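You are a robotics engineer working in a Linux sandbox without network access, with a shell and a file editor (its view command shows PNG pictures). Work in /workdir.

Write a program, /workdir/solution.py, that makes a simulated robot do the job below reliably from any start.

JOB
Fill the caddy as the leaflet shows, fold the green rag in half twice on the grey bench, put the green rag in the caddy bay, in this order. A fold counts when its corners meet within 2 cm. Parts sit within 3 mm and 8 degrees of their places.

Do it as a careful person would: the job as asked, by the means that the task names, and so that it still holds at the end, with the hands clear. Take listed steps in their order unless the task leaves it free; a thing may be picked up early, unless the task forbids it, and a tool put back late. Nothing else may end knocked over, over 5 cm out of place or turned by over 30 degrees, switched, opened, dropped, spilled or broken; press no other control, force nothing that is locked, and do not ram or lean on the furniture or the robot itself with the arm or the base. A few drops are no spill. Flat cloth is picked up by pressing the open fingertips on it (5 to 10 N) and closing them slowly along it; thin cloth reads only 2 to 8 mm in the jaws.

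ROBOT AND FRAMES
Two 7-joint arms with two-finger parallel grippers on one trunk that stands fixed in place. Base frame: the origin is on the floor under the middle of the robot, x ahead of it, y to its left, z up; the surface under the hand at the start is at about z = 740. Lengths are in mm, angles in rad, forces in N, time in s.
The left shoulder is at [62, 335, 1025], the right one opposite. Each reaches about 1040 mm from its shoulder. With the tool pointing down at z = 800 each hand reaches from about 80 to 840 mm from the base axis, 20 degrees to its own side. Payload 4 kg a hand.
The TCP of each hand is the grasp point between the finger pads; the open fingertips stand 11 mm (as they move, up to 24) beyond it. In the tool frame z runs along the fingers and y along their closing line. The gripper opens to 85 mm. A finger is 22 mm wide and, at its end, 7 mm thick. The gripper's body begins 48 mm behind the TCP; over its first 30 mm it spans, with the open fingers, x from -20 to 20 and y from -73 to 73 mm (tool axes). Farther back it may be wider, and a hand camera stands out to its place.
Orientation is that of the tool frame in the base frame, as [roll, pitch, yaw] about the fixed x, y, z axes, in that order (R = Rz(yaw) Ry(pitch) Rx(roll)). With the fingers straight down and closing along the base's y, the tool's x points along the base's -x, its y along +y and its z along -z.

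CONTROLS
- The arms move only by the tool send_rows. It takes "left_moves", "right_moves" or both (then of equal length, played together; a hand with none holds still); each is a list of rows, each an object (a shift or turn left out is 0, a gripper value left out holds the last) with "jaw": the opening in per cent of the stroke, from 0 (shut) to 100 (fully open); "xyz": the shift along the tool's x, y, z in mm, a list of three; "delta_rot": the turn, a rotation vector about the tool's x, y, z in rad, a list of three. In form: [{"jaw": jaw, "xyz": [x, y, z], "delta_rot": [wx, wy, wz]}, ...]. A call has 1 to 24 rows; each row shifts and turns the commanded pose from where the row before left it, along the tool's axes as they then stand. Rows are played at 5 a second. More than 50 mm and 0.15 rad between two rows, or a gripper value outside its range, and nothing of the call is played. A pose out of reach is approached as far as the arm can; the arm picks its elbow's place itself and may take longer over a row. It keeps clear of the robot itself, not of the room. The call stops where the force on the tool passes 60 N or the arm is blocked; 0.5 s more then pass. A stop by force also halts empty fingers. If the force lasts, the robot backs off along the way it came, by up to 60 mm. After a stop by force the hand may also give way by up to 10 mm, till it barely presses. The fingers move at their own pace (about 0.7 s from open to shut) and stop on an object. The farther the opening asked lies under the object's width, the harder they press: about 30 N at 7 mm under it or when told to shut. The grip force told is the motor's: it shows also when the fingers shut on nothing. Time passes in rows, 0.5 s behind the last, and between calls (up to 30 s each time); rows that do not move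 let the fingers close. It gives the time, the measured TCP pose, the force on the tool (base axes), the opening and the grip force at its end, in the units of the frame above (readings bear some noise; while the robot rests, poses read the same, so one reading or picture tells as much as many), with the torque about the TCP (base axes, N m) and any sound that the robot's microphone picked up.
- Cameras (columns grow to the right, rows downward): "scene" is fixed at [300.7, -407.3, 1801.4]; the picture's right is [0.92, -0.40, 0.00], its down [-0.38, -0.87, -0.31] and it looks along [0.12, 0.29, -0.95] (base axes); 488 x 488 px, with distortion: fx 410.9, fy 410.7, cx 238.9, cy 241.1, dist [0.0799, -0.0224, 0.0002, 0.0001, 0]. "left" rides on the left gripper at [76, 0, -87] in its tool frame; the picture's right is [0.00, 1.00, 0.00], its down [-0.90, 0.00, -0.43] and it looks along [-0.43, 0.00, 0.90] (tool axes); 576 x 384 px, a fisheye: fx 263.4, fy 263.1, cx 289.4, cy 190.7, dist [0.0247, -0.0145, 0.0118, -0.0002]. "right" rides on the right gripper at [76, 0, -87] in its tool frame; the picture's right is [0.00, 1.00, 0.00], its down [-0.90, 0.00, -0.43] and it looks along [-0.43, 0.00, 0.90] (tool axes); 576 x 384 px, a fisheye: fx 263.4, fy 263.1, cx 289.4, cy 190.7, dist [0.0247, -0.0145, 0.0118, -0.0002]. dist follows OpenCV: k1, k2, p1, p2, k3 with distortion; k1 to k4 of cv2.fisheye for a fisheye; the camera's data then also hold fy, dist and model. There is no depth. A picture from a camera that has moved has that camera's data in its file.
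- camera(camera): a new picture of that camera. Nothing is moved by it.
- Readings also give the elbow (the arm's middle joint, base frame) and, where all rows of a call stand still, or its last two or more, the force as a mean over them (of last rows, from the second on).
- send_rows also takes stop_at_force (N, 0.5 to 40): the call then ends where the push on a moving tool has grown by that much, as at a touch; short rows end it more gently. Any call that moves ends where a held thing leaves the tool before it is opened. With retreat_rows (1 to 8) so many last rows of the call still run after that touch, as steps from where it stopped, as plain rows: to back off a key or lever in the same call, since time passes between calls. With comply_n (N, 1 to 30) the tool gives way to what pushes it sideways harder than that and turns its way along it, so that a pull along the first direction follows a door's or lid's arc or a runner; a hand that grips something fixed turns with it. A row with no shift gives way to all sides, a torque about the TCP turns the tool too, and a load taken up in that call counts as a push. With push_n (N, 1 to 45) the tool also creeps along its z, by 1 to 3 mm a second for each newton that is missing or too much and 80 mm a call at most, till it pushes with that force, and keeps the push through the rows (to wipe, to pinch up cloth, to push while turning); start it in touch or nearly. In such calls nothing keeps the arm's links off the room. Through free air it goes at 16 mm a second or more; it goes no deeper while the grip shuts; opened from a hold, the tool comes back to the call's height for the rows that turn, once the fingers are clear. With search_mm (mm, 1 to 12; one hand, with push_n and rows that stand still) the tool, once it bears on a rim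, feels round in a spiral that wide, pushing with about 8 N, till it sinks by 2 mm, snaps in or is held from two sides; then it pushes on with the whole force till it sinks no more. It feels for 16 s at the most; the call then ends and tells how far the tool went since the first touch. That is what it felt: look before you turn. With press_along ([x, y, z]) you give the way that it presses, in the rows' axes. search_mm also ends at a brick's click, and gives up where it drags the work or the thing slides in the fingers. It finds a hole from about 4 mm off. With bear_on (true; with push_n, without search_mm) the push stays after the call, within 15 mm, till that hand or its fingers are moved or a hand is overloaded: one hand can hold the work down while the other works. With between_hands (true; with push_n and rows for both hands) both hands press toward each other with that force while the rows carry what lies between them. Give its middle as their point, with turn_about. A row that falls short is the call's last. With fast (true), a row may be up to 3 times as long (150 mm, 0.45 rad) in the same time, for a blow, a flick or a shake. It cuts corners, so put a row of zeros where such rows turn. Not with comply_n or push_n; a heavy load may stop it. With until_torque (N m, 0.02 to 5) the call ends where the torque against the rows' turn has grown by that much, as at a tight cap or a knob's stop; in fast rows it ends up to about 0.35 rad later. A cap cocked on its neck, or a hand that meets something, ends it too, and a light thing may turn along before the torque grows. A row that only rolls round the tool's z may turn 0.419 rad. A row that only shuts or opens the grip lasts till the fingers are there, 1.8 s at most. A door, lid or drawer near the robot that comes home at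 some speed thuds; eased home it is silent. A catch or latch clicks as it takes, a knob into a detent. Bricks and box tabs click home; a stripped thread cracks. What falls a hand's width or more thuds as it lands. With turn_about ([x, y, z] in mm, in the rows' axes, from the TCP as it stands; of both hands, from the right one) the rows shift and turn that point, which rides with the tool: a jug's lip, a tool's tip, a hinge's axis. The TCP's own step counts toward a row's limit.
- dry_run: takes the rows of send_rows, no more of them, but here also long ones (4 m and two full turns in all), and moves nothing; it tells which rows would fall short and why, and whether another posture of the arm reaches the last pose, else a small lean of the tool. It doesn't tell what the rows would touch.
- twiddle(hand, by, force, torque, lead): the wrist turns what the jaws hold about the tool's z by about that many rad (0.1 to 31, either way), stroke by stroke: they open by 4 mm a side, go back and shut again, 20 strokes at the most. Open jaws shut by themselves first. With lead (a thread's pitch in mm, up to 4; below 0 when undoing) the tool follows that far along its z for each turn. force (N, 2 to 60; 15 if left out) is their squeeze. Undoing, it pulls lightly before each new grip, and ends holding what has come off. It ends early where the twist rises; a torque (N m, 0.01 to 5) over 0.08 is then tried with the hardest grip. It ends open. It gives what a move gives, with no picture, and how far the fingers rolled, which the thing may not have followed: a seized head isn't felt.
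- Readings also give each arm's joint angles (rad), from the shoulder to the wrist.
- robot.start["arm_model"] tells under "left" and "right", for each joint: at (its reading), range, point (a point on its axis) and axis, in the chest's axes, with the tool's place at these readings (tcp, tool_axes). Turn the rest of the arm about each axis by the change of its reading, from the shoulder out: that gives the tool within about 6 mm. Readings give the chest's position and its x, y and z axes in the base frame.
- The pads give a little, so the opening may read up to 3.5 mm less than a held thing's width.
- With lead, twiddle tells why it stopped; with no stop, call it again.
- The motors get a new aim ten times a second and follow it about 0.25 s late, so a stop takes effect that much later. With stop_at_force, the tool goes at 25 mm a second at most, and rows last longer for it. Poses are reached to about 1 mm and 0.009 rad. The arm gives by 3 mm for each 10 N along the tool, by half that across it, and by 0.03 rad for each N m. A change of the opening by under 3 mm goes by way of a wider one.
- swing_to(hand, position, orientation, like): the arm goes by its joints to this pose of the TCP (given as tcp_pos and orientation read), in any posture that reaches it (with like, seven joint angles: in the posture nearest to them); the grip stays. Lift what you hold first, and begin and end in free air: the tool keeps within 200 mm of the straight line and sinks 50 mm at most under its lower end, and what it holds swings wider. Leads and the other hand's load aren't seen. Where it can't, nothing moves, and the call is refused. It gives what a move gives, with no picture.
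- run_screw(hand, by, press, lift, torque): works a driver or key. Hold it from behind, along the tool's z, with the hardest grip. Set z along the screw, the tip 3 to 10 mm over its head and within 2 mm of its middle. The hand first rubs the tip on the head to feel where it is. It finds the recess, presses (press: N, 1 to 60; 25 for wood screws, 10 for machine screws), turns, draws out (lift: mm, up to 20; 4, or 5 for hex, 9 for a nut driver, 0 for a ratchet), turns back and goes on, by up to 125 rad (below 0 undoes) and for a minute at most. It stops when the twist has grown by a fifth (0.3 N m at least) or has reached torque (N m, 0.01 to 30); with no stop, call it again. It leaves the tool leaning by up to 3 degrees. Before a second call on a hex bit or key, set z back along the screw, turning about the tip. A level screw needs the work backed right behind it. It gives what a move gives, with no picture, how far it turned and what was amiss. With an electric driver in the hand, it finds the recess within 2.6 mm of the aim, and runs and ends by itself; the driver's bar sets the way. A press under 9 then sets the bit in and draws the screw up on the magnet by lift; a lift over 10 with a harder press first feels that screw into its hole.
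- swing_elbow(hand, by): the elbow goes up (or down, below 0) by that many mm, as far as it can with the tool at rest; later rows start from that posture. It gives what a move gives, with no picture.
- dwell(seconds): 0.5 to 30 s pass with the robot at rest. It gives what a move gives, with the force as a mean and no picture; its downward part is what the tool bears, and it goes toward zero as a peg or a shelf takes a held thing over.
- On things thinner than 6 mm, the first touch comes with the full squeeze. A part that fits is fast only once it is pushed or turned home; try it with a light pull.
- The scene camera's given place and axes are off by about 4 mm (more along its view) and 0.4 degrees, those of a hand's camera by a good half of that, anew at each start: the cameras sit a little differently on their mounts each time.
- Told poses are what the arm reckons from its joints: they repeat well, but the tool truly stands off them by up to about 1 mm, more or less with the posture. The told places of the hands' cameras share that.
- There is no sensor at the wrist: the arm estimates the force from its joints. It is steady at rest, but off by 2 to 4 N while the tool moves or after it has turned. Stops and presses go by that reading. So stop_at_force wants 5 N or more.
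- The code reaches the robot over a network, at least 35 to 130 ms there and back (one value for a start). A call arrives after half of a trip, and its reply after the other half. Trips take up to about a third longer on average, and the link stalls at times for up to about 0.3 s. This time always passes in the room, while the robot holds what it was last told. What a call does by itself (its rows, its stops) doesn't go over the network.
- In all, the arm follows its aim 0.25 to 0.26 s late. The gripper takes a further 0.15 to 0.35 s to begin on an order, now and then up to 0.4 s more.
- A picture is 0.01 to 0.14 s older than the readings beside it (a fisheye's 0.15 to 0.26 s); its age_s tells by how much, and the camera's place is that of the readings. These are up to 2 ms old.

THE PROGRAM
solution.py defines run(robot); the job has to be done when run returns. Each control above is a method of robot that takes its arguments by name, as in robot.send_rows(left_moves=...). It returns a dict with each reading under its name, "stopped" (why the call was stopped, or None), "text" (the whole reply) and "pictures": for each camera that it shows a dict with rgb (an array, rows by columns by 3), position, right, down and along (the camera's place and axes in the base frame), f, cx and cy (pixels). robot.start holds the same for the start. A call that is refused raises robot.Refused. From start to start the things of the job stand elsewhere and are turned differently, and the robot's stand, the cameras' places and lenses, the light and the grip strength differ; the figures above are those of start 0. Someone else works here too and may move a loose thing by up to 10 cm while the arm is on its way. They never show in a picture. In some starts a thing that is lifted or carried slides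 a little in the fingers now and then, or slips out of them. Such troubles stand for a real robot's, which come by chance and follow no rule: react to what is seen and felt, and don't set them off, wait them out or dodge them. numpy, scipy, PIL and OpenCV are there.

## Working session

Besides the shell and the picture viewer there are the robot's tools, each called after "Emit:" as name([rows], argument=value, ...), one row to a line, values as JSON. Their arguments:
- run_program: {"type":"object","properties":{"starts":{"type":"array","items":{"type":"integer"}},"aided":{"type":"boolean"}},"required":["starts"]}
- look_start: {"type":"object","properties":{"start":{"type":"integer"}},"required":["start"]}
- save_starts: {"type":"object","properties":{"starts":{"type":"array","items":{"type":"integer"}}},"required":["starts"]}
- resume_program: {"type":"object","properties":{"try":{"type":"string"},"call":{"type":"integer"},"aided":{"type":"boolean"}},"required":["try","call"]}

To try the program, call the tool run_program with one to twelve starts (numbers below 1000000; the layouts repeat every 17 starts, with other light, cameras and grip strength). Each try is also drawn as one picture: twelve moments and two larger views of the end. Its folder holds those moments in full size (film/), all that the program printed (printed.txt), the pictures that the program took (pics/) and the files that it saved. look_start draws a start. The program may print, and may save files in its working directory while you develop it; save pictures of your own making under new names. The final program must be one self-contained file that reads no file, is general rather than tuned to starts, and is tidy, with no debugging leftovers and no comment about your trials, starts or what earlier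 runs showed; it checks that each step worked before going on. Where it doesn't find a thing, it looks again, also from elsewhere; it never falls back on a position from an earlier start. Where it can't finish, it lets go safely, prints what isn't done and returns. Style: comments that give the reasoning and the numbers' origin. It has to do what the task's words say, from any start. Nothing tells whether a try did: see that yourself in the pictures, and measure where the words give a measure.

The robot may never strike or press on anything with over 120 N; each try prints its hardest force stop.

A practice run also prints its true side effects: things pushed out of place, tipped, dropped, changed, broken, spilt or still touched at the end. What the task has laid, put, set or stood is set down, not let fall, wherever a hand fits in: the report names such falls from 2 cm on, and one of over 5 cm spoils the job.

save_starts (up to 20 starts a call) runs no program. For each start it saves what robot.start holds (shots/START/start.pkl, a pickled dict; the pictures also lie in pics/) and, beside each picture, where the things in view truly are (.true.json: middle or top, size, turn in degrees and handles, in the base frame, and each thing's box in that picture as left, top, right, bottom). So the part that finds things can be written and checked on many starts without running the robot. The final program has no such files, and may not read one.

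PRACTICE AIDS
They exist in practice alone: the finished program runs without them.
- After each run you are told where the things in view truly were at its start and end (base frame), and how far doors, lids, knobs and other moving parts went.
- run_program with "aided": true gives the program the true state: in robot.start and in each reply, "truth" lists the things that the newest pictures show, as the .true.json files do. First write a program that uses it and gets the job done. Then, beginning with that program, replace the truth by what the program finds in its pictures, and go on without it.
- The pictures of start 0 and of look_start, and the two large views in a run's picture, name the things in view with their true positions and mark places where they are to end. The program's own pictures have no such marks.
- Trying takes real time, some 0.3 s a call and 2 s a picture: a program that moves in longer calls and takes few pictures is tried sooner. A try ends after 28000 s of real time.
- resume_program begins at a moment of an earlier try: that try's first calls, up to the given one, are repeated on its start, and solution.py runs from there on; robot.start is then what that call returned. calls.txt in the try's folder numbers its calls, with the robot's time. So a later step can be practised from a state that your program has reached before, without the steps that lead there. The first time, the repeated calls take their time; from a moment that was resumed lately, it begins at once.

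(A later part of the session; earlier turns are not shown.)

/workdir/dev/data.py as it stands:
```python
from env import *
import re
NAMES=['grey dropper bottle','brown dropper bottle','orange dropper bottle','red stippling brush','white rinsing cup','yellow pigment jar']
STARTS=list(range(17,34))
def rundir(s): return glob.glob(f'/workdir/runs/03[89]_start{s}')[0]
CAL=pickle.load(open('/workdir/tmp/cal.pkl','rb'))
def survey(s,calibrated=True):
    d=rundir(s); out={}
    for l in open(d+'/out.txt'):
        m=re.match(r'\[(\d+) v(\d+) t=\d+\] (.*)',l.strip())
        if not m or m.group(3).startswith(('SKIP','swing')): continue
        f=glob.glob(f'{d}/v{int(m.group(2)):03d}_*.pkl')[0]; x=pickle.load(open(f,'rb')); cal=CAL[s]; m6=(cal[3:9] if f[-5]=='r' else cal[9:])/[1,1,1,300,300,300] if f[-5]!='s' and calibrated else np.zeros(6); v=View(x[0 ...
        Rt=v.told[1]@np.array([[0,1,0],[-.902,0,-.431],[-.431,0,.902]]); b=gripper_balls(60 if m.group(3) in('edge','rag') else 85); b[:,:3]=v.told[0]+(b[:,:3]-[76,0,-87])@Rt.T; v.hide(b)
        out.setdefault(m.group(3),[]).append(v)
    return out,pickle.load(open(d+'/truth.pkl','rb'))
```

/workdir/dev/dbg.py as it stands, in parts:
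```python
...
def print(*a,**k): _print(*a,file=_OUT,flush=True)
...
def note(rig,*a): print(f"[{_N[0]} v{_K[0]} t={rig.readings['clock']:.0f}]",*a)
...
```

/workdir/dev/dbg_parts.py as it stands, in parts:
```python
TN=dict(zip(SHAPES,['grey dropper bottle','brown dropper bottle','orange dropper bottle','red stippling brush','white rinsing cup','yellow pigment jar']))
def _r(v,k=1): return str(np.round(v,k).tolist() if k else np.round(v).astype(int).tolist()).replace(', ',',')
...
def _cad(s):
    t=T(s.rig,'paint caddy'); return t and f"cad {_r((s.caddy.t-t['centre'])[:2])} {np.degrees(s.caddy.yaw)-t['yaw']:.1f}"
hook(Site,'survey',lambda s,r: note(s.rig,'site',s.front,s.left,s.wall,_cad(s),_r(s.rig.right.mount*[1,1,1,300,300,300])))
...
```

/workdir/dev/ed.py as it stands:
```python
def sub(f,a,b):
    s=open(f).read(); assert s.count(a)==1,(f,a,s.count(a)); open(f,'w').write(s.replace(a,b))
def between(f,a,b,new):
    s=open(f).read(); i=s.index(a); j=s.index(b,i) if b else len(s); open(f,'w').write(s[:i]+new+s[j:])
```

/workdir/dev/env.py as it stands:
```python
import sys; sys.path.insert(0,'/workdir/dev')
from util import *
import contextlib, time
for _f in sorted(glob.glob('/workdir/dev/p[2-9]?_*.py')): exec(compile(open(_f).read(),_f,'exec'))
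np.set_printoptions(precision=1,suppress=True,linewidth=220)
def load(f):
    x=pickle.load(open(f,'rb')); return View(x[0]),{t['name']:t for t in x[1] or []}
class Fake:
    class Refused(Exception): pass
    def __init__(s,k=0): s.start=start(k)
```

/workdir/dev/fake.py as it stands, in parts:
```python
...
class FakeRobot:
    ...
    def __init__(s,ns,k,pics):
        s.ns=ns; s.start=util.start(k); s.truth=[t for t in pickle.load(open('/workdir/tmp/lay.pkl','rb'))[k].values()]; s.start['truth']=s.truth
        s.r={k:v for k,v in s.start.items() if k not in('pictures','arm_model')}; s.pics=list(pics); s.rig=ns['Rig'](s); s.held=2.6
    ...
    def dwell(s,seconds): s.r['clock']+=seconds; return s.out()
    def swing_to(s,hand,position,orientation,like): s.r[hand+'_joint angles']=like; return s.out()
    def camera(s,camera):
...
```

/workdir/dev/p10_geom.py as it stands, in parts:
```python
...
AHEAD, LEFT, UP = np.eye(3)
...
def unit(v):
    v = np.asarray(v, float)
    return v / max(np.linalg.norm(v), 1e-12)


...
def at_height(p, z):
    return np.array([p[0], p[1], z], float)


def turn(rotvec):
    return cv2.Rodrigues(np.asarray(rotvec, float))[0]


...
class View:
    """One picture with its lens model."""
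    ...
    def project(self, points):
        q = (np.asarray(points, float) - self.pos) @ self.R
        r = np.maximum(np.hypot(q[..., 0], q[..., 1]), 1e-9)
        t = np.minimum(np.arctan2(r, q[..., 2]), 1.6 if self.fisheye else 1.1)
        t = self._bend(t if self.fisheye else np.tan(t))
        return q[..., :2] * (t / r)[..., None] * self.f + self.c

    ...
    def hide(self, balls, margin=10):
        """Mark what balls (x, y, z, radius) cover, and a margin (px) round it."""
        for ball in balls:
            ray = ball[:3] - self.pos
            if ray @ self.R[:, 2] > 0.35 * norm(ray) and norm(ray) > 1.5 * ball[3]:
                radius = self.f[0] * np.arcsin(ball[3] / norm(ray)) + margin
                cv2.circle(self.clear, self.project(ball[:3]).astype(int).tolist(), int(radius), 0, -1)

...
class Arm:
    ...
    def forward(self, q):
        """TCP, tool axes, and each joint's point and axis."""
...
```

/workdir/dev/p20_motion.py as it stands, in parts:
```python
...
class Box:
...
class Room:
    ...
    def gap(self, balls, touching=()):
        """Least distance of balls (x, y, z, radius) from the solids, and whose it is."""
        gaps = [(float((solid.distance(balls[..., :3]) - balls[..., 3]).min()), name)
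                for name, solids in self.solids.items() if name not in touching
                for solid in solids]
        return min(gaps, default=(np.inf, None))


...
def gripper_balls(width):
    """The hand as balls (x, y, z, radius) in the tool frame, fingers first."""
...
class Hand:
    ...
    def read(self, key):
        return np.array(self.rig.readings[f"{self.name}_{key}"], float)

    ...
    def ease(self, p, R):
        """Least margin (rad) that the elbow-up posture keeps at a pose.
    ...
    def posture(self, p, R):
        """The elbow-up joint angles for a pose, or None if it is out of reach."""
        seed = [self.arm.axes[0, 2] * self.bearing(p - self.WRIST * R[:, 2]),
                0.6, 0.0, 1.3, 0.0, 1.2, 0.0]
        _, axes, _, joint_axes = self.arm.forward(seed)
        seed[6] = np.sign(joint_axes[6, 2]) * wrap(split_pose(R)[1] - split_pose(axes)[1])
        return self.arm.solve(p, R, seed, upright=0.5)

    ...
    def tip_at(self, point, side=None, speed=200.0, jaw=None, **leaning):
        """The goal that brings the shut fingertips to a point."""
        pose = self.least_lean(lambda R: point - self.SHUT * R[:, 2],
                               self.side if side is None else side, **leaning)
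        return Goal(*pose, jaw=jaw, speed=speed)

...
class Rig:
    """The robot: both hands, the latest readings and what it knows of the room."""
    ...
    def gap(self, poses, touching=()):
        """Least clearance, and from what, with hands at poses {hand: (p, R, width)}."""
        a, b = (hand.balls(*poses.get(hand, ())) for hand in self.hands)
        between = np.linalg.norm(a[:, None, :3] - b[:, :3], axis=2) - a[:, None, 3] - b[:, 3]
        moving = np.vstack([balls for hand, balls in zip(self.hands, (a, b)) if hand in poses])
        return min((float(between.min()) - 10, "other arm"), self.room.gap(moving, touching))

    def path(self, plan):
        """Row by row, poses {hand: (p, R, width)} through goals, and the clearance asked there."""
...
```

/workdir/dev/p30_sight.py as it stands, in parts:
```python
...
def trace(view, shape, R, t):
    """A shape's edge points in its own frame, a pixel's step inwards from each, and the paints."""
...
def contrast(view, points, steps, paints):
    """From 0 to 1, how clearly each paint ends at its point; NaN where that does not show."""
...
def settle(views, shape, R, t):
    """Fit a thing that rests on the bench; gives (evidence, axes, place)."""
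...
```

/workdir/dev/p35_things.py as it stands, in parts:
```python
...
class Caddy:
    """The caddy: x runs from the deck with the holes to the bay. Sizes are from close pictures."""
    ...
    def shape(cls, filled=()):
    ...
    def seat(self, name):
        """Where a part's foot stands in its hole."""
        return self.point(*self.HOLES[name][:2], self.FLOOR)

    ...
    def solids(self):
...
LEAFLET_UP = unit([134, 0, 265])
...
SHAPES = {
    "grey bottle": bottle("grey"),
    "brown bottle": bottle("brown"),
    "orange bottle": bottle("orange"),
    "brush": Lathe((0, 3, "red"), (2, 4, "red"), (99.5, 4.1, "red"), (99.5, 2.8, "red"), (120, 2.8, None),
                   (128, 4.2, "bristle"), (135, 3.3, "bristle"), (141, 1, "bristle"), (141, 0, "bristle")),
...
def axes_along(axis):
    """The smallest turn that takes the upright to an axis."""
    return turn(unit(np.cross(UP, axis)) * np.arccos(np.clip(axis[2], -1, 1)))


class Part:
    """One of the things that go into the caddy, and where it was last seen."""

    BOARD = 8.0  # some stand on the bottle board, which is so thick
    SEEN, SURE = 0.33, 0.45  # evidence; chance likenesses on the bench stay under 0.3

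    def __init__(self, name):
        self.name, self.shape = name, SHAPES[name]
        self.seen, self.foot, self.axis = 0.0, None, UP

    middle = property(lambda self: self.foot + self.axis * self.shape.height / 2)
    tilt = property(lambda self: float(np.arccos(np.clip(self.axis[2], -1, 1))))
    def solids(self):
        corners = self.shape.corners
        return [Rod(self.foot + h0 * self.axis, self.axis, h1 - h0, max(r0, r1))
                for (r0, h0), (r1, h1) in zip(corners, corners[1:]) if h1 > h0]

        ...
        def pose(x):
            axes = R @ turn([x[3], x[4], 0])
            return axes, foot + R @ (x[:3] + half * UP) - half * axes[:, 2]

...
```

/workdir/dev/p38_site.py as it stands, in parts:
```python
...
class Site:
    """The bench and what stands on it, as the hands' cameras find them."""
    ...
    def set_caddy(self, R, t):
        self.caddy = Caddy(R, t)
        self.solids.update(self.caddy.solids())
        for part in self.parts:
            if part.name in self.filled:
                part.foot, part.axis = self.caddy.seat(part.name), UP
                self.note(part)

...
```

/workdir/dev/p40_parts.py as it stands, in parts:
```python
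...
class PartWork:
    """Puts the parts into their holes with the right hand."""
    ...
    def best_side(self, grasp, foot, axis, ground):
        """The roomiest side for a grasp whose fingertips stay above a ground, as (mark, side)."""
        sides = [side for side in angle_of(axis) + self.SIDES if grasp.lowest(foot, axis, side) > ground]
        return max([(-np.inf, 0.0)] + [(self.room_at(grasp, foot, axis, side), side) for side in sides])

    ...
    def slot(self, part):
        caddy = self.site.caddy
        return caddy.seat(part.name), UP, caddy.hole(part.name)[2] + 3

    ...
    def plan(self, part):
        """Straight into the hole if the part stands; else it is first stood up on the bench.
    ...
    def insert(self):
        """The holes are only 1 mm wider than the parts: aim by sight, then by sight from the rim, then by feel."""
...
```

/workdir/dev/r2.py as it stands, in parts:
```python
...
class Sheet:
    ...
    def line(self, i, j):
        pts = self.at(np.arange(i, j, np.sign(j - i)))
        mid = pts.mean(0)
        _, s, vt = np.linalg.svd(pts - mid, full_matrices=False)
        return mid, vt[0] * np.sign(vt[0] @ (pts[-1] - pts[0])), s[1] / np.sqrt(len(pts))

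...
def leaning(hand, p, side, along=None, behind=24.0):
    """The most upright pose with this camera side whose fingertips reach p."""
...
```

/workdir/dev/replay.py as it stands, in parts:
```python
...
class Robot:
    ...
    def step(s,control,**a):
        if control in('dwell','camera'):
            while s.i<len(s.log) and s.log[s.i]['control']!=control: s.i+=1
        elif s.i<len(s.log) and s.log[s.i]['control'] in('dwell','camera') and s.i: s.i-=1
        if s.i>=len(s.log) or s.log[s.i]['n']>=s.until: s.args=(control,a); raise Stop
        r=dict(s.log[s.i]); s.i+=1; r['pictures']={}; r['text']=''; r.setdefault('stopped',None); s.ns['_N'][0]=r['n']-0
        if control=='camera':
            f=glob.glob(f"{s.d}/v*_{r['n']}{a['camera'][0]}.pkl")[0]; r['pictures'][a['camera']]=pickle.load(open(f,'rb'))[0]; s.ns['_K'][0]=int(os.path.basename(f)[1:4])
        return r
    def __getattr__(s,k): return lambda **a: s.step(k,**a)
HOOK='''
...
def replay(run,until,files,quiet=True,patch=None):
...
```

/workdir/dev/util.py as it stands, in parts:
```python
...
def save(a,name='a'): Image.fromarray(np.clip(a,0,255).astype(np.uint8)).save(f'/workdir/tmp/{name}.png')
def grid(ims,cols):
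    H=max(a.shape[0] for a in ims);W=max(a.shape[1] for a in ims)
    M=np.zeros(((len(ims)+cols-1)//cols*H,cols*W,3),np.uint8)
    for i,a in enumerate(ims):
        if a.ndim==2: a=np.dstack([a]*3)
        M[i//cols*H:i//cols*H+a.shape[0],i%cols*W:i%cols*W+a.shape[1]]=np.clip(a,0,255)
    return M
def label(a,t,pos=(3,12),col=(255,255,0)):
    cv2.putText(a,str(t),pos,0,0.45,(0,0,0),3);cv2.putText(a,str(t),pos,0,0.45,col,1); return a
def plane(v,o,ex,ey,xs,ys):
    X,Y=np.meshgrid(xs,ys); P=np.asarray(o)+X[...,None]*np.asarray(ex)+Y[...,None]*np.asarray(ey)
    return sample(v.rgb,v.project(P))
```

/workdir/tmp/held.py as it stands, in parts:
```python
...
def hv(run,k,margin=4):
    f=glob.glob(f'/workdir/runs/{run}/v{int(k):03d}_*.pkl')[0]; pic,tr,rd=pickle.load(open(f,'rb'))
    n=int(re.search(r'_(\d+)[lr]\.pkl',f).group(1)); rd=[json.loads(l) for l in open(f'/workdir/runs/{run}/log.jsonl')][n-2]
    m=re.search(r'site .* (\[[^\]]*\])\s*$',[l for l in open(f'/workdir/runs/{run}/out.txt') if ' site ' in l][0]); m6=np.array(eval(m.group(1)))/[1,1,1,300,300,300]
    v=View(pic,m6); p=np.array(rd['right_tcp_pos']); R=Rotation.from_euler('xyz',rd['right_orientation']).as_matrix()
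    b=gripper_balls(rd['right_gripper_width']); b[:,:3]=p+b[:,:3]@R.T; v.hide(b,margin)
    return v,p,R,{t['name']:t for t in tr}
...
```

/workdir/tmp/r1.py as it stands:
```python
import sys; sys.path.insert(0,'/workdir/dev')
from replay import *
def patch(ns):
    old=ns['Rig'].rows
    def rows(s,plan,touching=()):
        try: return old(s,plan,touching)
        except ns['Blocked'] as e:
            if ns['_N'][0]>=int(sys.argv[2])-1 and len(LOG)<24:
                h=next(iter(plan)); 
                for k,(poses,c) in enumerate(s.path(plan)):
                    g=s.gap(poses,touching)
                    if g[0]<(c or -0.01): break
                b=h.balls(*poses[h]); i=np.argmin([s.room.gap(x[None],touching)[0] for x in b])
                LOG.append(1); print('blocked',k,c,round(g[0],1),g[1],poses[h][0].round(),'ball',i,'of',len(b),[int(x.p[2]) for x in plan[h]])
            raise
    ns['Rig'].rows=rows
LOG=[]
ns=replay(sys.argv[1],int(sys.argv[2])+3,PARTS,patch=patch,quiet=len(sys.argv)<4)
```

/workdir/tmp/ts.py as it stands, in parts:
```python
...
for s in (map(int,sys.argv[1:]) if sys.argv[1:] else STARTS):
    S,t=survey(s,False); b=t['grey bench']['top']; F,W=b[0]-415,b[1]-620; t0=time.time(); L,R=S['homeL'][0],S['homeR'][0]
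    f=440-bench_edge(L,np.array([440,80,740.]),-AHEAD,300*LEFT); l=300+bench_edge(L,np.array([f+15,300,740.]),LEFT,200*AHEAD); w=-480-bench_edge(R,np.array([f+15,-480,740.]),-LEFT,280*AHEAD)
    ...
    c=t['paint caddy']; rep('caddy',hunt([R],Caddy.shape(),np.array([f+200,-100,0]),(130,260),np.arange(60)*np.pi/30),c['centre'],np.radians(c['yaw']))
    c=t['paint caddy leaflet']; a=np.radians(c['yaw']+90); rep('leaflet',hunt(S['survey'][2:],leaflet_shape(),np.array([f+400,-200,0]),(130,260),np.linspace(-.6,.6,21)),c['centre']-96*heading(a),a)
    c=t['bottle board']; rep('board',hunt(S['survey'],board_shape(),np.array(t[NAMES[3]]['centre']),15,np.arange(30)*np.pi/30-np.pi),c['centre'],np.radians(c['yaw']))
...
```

```bash
cd /workdir/tmp; export OMP_NUM_THREADS=1; python3 - <<'E'
exec(open('/workdir/dev/ed.py').read())
sub('/workdir/dev/replay.py',"        elif s.i<len(s.log) and s.log[s.i]['control'] in('dwell','camera') and s.i: s.i-=1\n",
"""        elif s.i<len(s.log) and s.log[s.i]['control'] in('dwell','camera') and s.i: s.i-=1
        elif control=='send_rows' and 'stop_at_force' in a:
            j=s.i
            while j<len(s.log) and s.log[j]['control']=='send_rows' and 'stop_at_force' not in s.log[j]['args']: j+=1
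            if j<len(s.log) and s.log[j]['control']=='send_rows': s.i=j
        elif control=='send_rows' and 'stop_at_force' in s.log[s.i]['args']: s.i-=1
""")
E
python3 r1.py 041_start22 201 v | tail -26 | cut -c1-170
```

```text
[93 v26 t=193]  held 0.45 0.45 w24.8 [-0.7,-0.0,49.4] > [-0.3,-0.1,49.4] [-0.3,0.0] err [0,0,0] 0/0 cad [-0.5,-0.3] 0.2
[96 v26 t=199]  creep True [0.3,-0.4,-17.8] [1,1,2]
[100 v27 t=203]  seated True 0.51 [0,1,0] 0/0
[100 v27 t=203] plan brown bottle lean -0.00 d11 side 1.8 None
[103 v28 t=207]  check 0.74 [0,-1,0] 0/0
[108 v29 t=214]  check 0.77 [0,0,0] 0/0
[116 v30 t=227]  held 0.39 0.40 w24.8 [-0.8,0.0,49.5] > [-0.2,0.5,49.2] [-0.3,-0.0] err [-1,1,0] 0/0 cad [-0.8,-0.4] 0.1
[118 v30 t=232]  creep True [-0.5,0.2,-17.7] [1,1,-1]
[122 v31 t=237]  seated True 0.53 [0,1,0] 0/0
[122 v31 t=237] plan orange bottle lean -0.00 d11 side -2.6 None
[125 v32 t=240]  check 0.65 [0,0,0] 0/0
[129 v33 t=246]  check 0.51 [0,0,0] 0/0
[136 v34 t=254]  held 0.30 0.31 w24.5 [-0.7,0.0,49.4] > [-0.0,0.4,49.4] [-0.5,-0.0] err [-1,1,0] 1/0 cad [-0.7,-0.3] 0.1
[138 v34 t=259]  creep True [-0.2,0.0,-18.0] [0,-1,-1]
[142 v35 t=263]  seated True 0.50 [0,0,0] 0/0
[142 v35 t=263] plan brush lean -0.00 d11 side -0.3 None
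[145 v36 t=270]  check 0.55 [-2,1,1] 0/0
[150 v37 t=276]  check 0.48 [-3,1,0] 0/0
[157 v38 t=284]  held 0.37 0.64 w9.3 [0.2,0.0,103.4] > [2.7,0.1,109.5] [-1.7,0.0] err [-4,1,-6] 2/0 cad [-0.7,-0.7] 0.3
[160 v38 t=291]  creep True [-0.4,-0.0,-19.8] [-1,0,1]
[164 v39 t=295]  seated True 0.42 [-5,0,-2] 0/3
[164 v39 t=295] plan cup lean -0.00 d11 side -0.3 None
[167 v40 t=300]  check 0.75 [0,0,0] 0/0
[172 v41 t=306]  check 0.35 [0,0,0] 0/0
trying again: a move fell short
[178 v41 t=318] TROUBLE a move fell short
```

```bash
cd /workdir/tmp; export OMP_NUM_THREADS=1; cat > ../dev/state.py <<'E'
from env import *
TN=dict(zip(SHAPES,['grey dropper bottle','brown dropper bottle','orange dropper bottle','red stippling brush','white rinsing cup','yellow pigment jar']))
LAY=pickle.load(open('/workdir/tmp/lay.pkl','rb'))
def state(s,filled=0):
    """site and work for a layout from the truth, with the first parts already in"""
    tr=LAY[s%17]; rig=Rig(Fake()); site=Site(rig); b=tr['grey bench']; c=np.array(b.get('top',b.get('centre')))
    site.front,site.left,site.wall=c[0]-415,c[1]+620,c[1]-620
    site.solids.update({"bench":[Box([c[0],c[1],700],[830,1240,40])],"wall":[Box([700,site.wall-50,0],[2000,100,2500])]})
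    site.filled=list(SHAPES)[:filled]; t=tr['paint caddy']; site.set_caddy(turn(UP*np.radians(t['yaw'])),at_height(t['centre'],740))
    t=tr['paint caddy leaflet']; R=turn(UP*np.radians(t['yaw']+90)); f=at_height(t['centre'],740)-R[:,0]*67; leaning=R@axes_along(LEAFLET_UP)
    site.solids["leaflet"]=[Box(f+20*leaning[:,0],[40,420,297],leaning),Box(f+120*R[:,0],[150,420,100],R)]
    t=tr['bottle board']; site.solids['board']=[Box(at_height(t['centre'],740),[190,130,8],turn(UP*np.radians(t['yaw'])))]
    for p in site.parts[filled:]:
        t=tr[TN[p.name]]; p.axis=UP if t['tilt']<3 else np.array(t.get('axis',UP),float); p.foot=np.array(t['centre'])-p.axis*p.shape.height/2; site.note(p)
    for h,y in((rig.left,300),(rig.right,-300)): put(h,*(lambda g:(g.p,g.R))(h.tip_at(np.array([450.,y,1060]),0.0)))
    return rig,site,PartWork(rig,site)
def put(h,p,R,w=85):
    q=h.posture(p,R); n=h.name
    h.rig.readings.update({n+'_tcp_pos':p,n+'_orientation':Rotation.from_matrix(R).as_euler('xyz'),n+'_joint angles':q,n+'_elbow':h.arm.forward(q)[2][3],n+'_gripper_width':w})
E
cat > s1.py <<'E'
import sys; sys.path.insert(0,'/workdir/dev')
from state import *
print(LAY[4]['yellow pigment jar'])
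for s,k in((22,4),(22,5),(21,4)):
    rig,site,w=state(s,k); part=site.parts[k]; g,side,place=w.plan(part); h=rig.right
    m,sd=w.best_side(g,*w.slot(part)); print(s,part.name,g.lean,g.depth,m,sd)
    for z in (0,20,35,48,60,80,110): 
        p,R=g.pose(site.caddy.seat(part.name)+z*UP,UP,sd); print(z,[(round(a,1),b) for a,b in [rig.gap({h:(p,R,W)},[part.name,'deck','bench']) for W in (g.width,g.width+16)]],round(h.ease(p,R),2))
E
python3 s1.py
```

```text
{'name': 'yellow pigment jar', 'centre': [254.0, -303.0, 758.0], 'size': [36.0, 36.0, 42.0], 'yaw': 90.0, 'tilt': 90, 'foot_top_z': [733.0, 783.0], 'box': [251, -42, 281, -7]}Traceback (most recent call last):
  File "/workdir/tmp/s1.py", line 5, in <module>
    rig,site,w=state(s,k); part=site.parts[k]; g,side,place=w.plan(part); h=rig.right
               ~~~~~^^^^^
  File "/workdir/dev/state.py", line 6, in state
    tr=LAY[s%17]; rig=Rig(Fake()); site=Site(rig); b=tr['grey bench']; c=np.array(b.get('top',b.get('centre')))
                                                     ~~^^^^^^^^^^^^^^
KeyError: 'grey bench'
```

```bash
cd /workdir/tmp; export OMP_NUM_THREADS=1; cat tplan.py | head -30; python3 -c "
import pickle
L=pickle.load(open('lay.pkl','rb')); print([k for k in L if 'grey bench' not in L[k]] if isinstance(L,dict) else [i for i,l in enumerate(L) if 'grey bench' not in l])"
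```

```text
import sys; sys.path.insert(0,'/workdir/dev')
from data import *
def setup(s):
    S,t=survey(s); rig=Rig(Fake(s%17)); b=t['grey bench']['top']
    rig.readings.update({'left_tcp_pos':[450,300,1085],'left_orientation':[np.pi,0,0],'left_elbow':[250,320,1400]})
    site=Site.__new__(Site); site.rig,site.solids,site.filled=rig,rig.room.solids,[]
    site.find_bench(S['homeL'][0],S['homeR'][0]); site.find_caddy(S['homeR']); site.find_leaflet(S['survey']); site.overview=lambda:S['survey']
    w=PartWork(rig,site); site.find_parts(w.parts); return w,site,t
if __name__=='__main__':
  for s in (map(int,sys.argv[1:]) if sys.argv[1:] else STARTS):
    t0=time.time(); w,site,t=setup(s); out=[]
    for p in w.parts:
        if p.foot is None: out.append(p.name+' NOT FOUND'); continue
        for _ in range(4):
            try: g,side,place,final=w.plan(p)
            except Trouble as e: out.append(str(e)); break
            out.append(f"{p.name[:3]} l{g.lean:.2f} d{g.depth} m{w.room_at(g,p.foot,p.axis,side):.0f}/{w.best_side(g,*place)[0]:.0f}"+('' if final else f' >{place[0].round().tolist()}{place[1].round(1).tolist()}').replace(' ',''))
            p.foot,p.axis=place[:2]; site.note(p)
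            if final: break
    print(s,' | '.join(out),f'{time.time()-t0:.0f}s',flush=True)
[5]
```

```bash
cd /workdir/tmp; export OMP_NUM_THREADS=1; python3 - <<'E'
import pickle
L=pickle.load(open('lay.pkl','rb')); L[5]['grey bench']={'name':'grey bench','top':[775.,-170.,740.]}; pickle.dump(L,open('lay.pkl','wb'))
exec(open('/workdir/dev/ed.py').read())
sub('/workdir/dev/state.py',"np.array(t.get('axis',UP),float)","turn(UP*np.radians(t['yaw']))@turn(LEFT*np.radians(t['tilt']))@UP")
print([ (k,n,t['yaw'],t['tilt']) for k in range(17) for n,t in L[k].items() if t.get('tilt',0)>2 and 'leaf' not in n and 'rag' not in n])
E
python3 s1.py
```

```text
[(0, 'white rinsing cup', 14.0, 13), (4, 'yellow pigment jar', 90.0, 90), (8, 'white rinsing cup', 101.0, 23), (10, 'white rinsing cup', -6.0, 13), (12, 'grey dropper bottle', -98.0, 90)]
{'name': 'yellow pigment jar', 'centre': [254.0, -303.0, 758.0], 'size': [36.0, 36.0, 42.0], 'yaw': 90.0, 'tilt': 90, 'foot_top_z': [733.0, 783.0], 'box': [251, -42, 281, -7]}
22 cup -8.881784197001252e-16 11 11.634404293036553 1.0471975511965976
0 [(10.9, 'brush'), (10.9, 'brush')] 0.26
20 [(12.0, 'brush'), (12.6, 'brush')] 0.32
35 [(12.7, 'brush'), (13.1, 'brush')] 0.36
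48 [(13.1, 'brush'), (13.6, 'brush')] 0.37
60 [(15.1, 'brush'), (16.2, 'brush')] 0.38
80 [(23.0, 'brush'), (22.5, 'brush')] 0.41
110 [(27.1, 'brush'), (24.3, 'brush')] 0.45
22 jar -8.881784197001252e-16 11 7.677661967197269 1.832595714594046
0 [(6.4, 'brush'), (6.4, 'brush')] 0.42
20 [(14.9, 'brush'), (14.9, 'brush')] 0.47
35 [(16.0, 'brush'), (17.3, 'brush')] 0.51
48 [(15.9, 'brush'), (18.2, 'brush')] 0.54
60 [(16.9, 'brush'), (19.4, 'brush')] 0.58
80 [(21.3, 'brush'), (22.1, 'brush')] 0.63
110 [(25.3, 'brush'), (24.5, 'brush')] 0.71
21 cup -8.881784197001252e-16 11 12.533528056223364 1.0471975511965976
0 [(11.8, 'brush'), (11.8, 'brush')] 0.25
20 [(12.8, 'brush'), (13.5, 'brush')] 0.31
35 [(13.5, 'brush'), (13.9, 'brush')] 0.34
48 [(13.8, 'brush'), (14.4, 'brush')] 0.36
60 [(15.7, 'brush'), (17.0, 'brush')] 0.37
80 [(23.4, 'brush'), (23.0, 'brush')] 0.4
110 [(27.4, 'brush'), (24.8, 'brush')] 0.44
```

```bash
cd /workdir/tmp; export OMP_NUM_THREADS=1; cat > held.py <<'E'
import sys; sys.path.insert(0,'/workdir/dev')
from env import *
import re
def hv(run,k,margin=5):
    f=glob.glob(f'/workdir/runs/{run}/v{int(k):03d}_*.pkl')[0]; pic,tr,rd=pickle.load(open(f,'rb'))
    v=View(pic,rd['mount']); n='right' if f[-5]=='r' else 'left'; p=np.array(rd[n+'_tcp_pos']); R=Rotation.from_euler('xyz',rd[n+'_orientation']).as_matrix()
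    b=gripper_balls(rd[n+'_gripper_width']); b[:,:3]=p+b[:,:3]@R.T; v.hide(b,margin)
    return v,p,R,{t['name']:t for t in tr or []}
def draw(v,shape,R,t,im,z,col):
    pts,steps,pa=trace(v,shape,R,t); px=v.project(t+pts@R.T)
    for q in px: cv2.circle(im,tuple(((q+.5)*z).astype(int).tolist()),1,col,-1)
E
cat > b1.py <<'E'
from held import *
ims=[]
for run,k in(('041_start17',27),('041_start17',28),('041_start17',29),('041_start21',28),('041_start21',29),('041_start22',38),('041_start17',30),('041_start22',42)):
    v,p,R,tr=hv(run,k); t=tr['red stippling brush']; print(t['centre'],t['size'],t['tilt'],t['foot_top_z'])
    c=np.array(t['centre']); foot=c-70.5*UP
    if k in(29,38): foot=foot-R[:,1]*((foot-p)@R[:,1])
    side=unit(np.cross(UP,v.pos-c)); im=plane(v,foot,side,UP,np.arange(-12,12,1/5.5),np.arange(155,-20,-1/5.5)); im=np.clip(255*(im/200.)**.6,0,255).astype(np.uint8).copy()
    for h in range(0,150,10): cv2.line(im,(0,int((155-h)*5.5)),(8,int((155-h)*5.5)),(0,255,0)); label(im,h,(10,int((155-h)*5.5)+4))
    pts,_,_=trace(v,SHAPES['brush'],np.eye(3),foot); d=foot+pts-v.pos; n=np.cross(side,UP); q=v.pos+d*(((foot-v.pos)@n)/(d@n))[:,None]-foot
    for a in q: cv2.circle(im,(int((a@side+12)*5.5),int((155-a[2])*5.5)),1,(0,255,255),-1)
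    ims.append(im)
save(grid(ims,8))
E
python3 b1.py; grep -n "rig.gap\|\.balls(\|rig\.rows\|rig\.path" ../dev/p50_rag.py
```

```text
[460.0, -385.0, 818.0] [10.0, 10.0, 141.0] 0 [748.0, 889.0]
[460.0, -385.0, 818.0] [10.0, 10.0, 141.0] 0 [748.0, 889.0]
[492.0, -25.0, 852.0] [10.0, 10.0, 141.0] 0 [782.0, 923.0]
[358.0, -353.0, 818.0] [10.0, 10.0, 141.0] 0 [748.0, 889.0]
[403.0, -87.0, 863.0] [10.0, 10.0, 141.0] 0 [793.0, 934.0]
[491.0, -251.0, 863.0] [10.0, 10.0, 141.0] 0 [793.0, 934.0]
[493.0, -25.0, 816.0] [10.0, 10.0, 141.0] 0 [746.0, 887.0]
[491.0, -251.0, 817.0] [10.0, 10.0, 141.0] 3 [746.0, 887.0]
641:                self.rig.rows({left: goals}, touching=["bay"])
```

View /workdir/tmp/a.png

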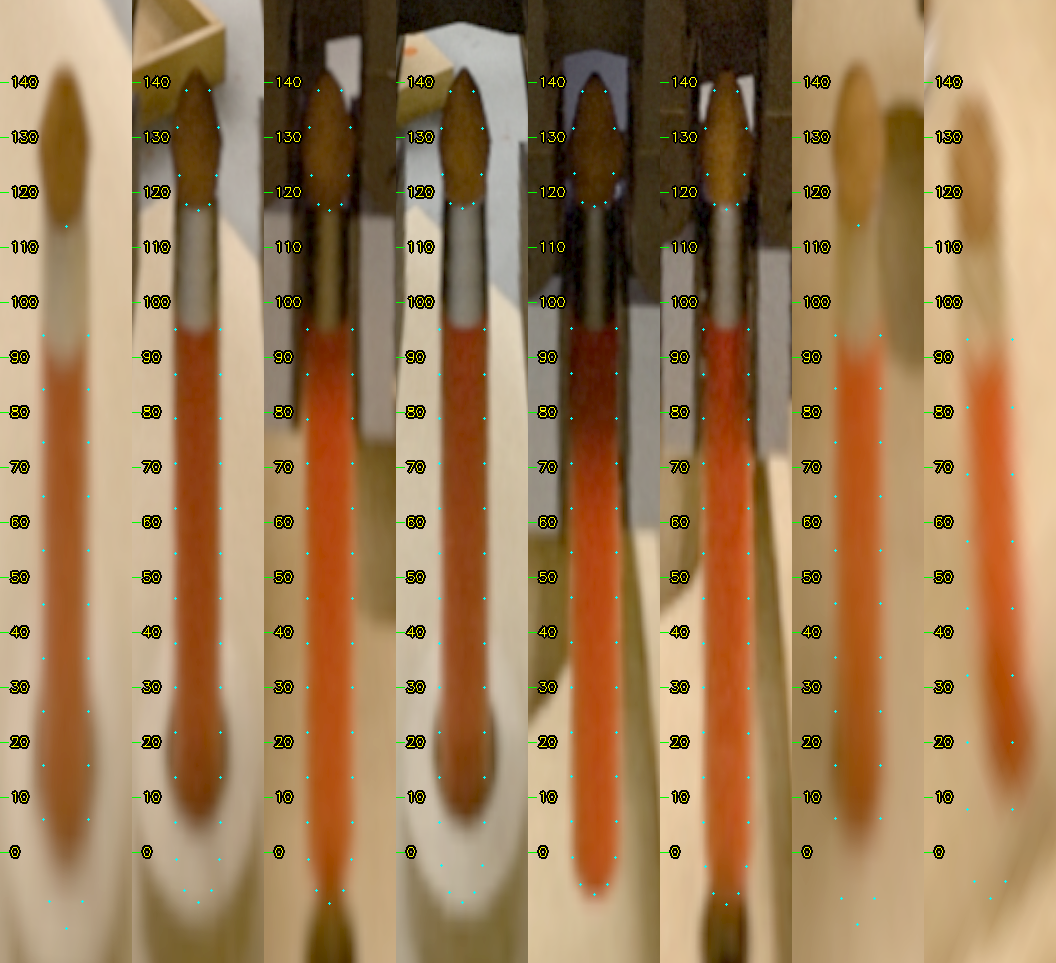

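```bash
cd /workdir/tmp; export OMP_NUM_THREADS=1; cat > c1.py <<'E'
from held import *
ims=[]; F=list(SHAPES)
for run,k,n in(('041_start17',44,5),('041_start17',45,5),('041_start17',47,5),('041_start22',68,5),('041_start22',73,6),('041_start21',39,5)):
    v,p,R,tr=hv(run,k); t=tr['paint caddy']; Rc=turn(UP*np.radians(t['yaw'])); tc=at_height(t['centre'],740)
    sh=Caddy.shape(F[:n]); e,R2,t2=settle([v],sh,Rc,tc); pts,st,pa=trace(v,sh,R2,t2); c=contrast(v,t2+pts@R2.T,1.6*st,pa)
    print(run,k,round(e,2),t2-tc,[(int((pa==q).sum()),int(np.isfinite(c[pa==q]).sum()),round(float(np.nanmean(c[pa==q])),2)) for q in set(pa)])
    im=v.rgb.copy()
    for q,x in zip(v.project(t2+pts@R2.T),c): cv2.circle(im,tuple(q.astype(int).tolist()),1,(0,0,255) if np.isnan(x) else (0,255,0) if x>.5 else (255,0,0),-1)
    ims.append(im[:330,70:500])
save(grid(ims,3))
E
python3 c1.py 2>&1 | grep -v Warn
```

```text
041_start17 44 0.4 [ 0.2 -0.   0. ] [(59, 34, 0.63), (24, 24, 0.29)]
041_start17 45 0.87 [0.2 0.1 0. ] [(59, 59, 0.93), (24, 24, 0.92)]
041_start17 47 0.31 [ 0.  -0.1  0. ] [(59, 43, 0.9), (24, 24, 0.08)]
041_start22 68 0.32 [-0.7 -0.5  0. ] [(59, 36, 0.81), (24, 24, 0.12)]
041_start22 73 0.94 [-0.6 -0.4  0. ] [(59, 59, 0.98)]
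041_start21 39 0.85 [0.7 0.5 0. ] [(59, 38, 0.96), (24, 20, 1.0)]
```

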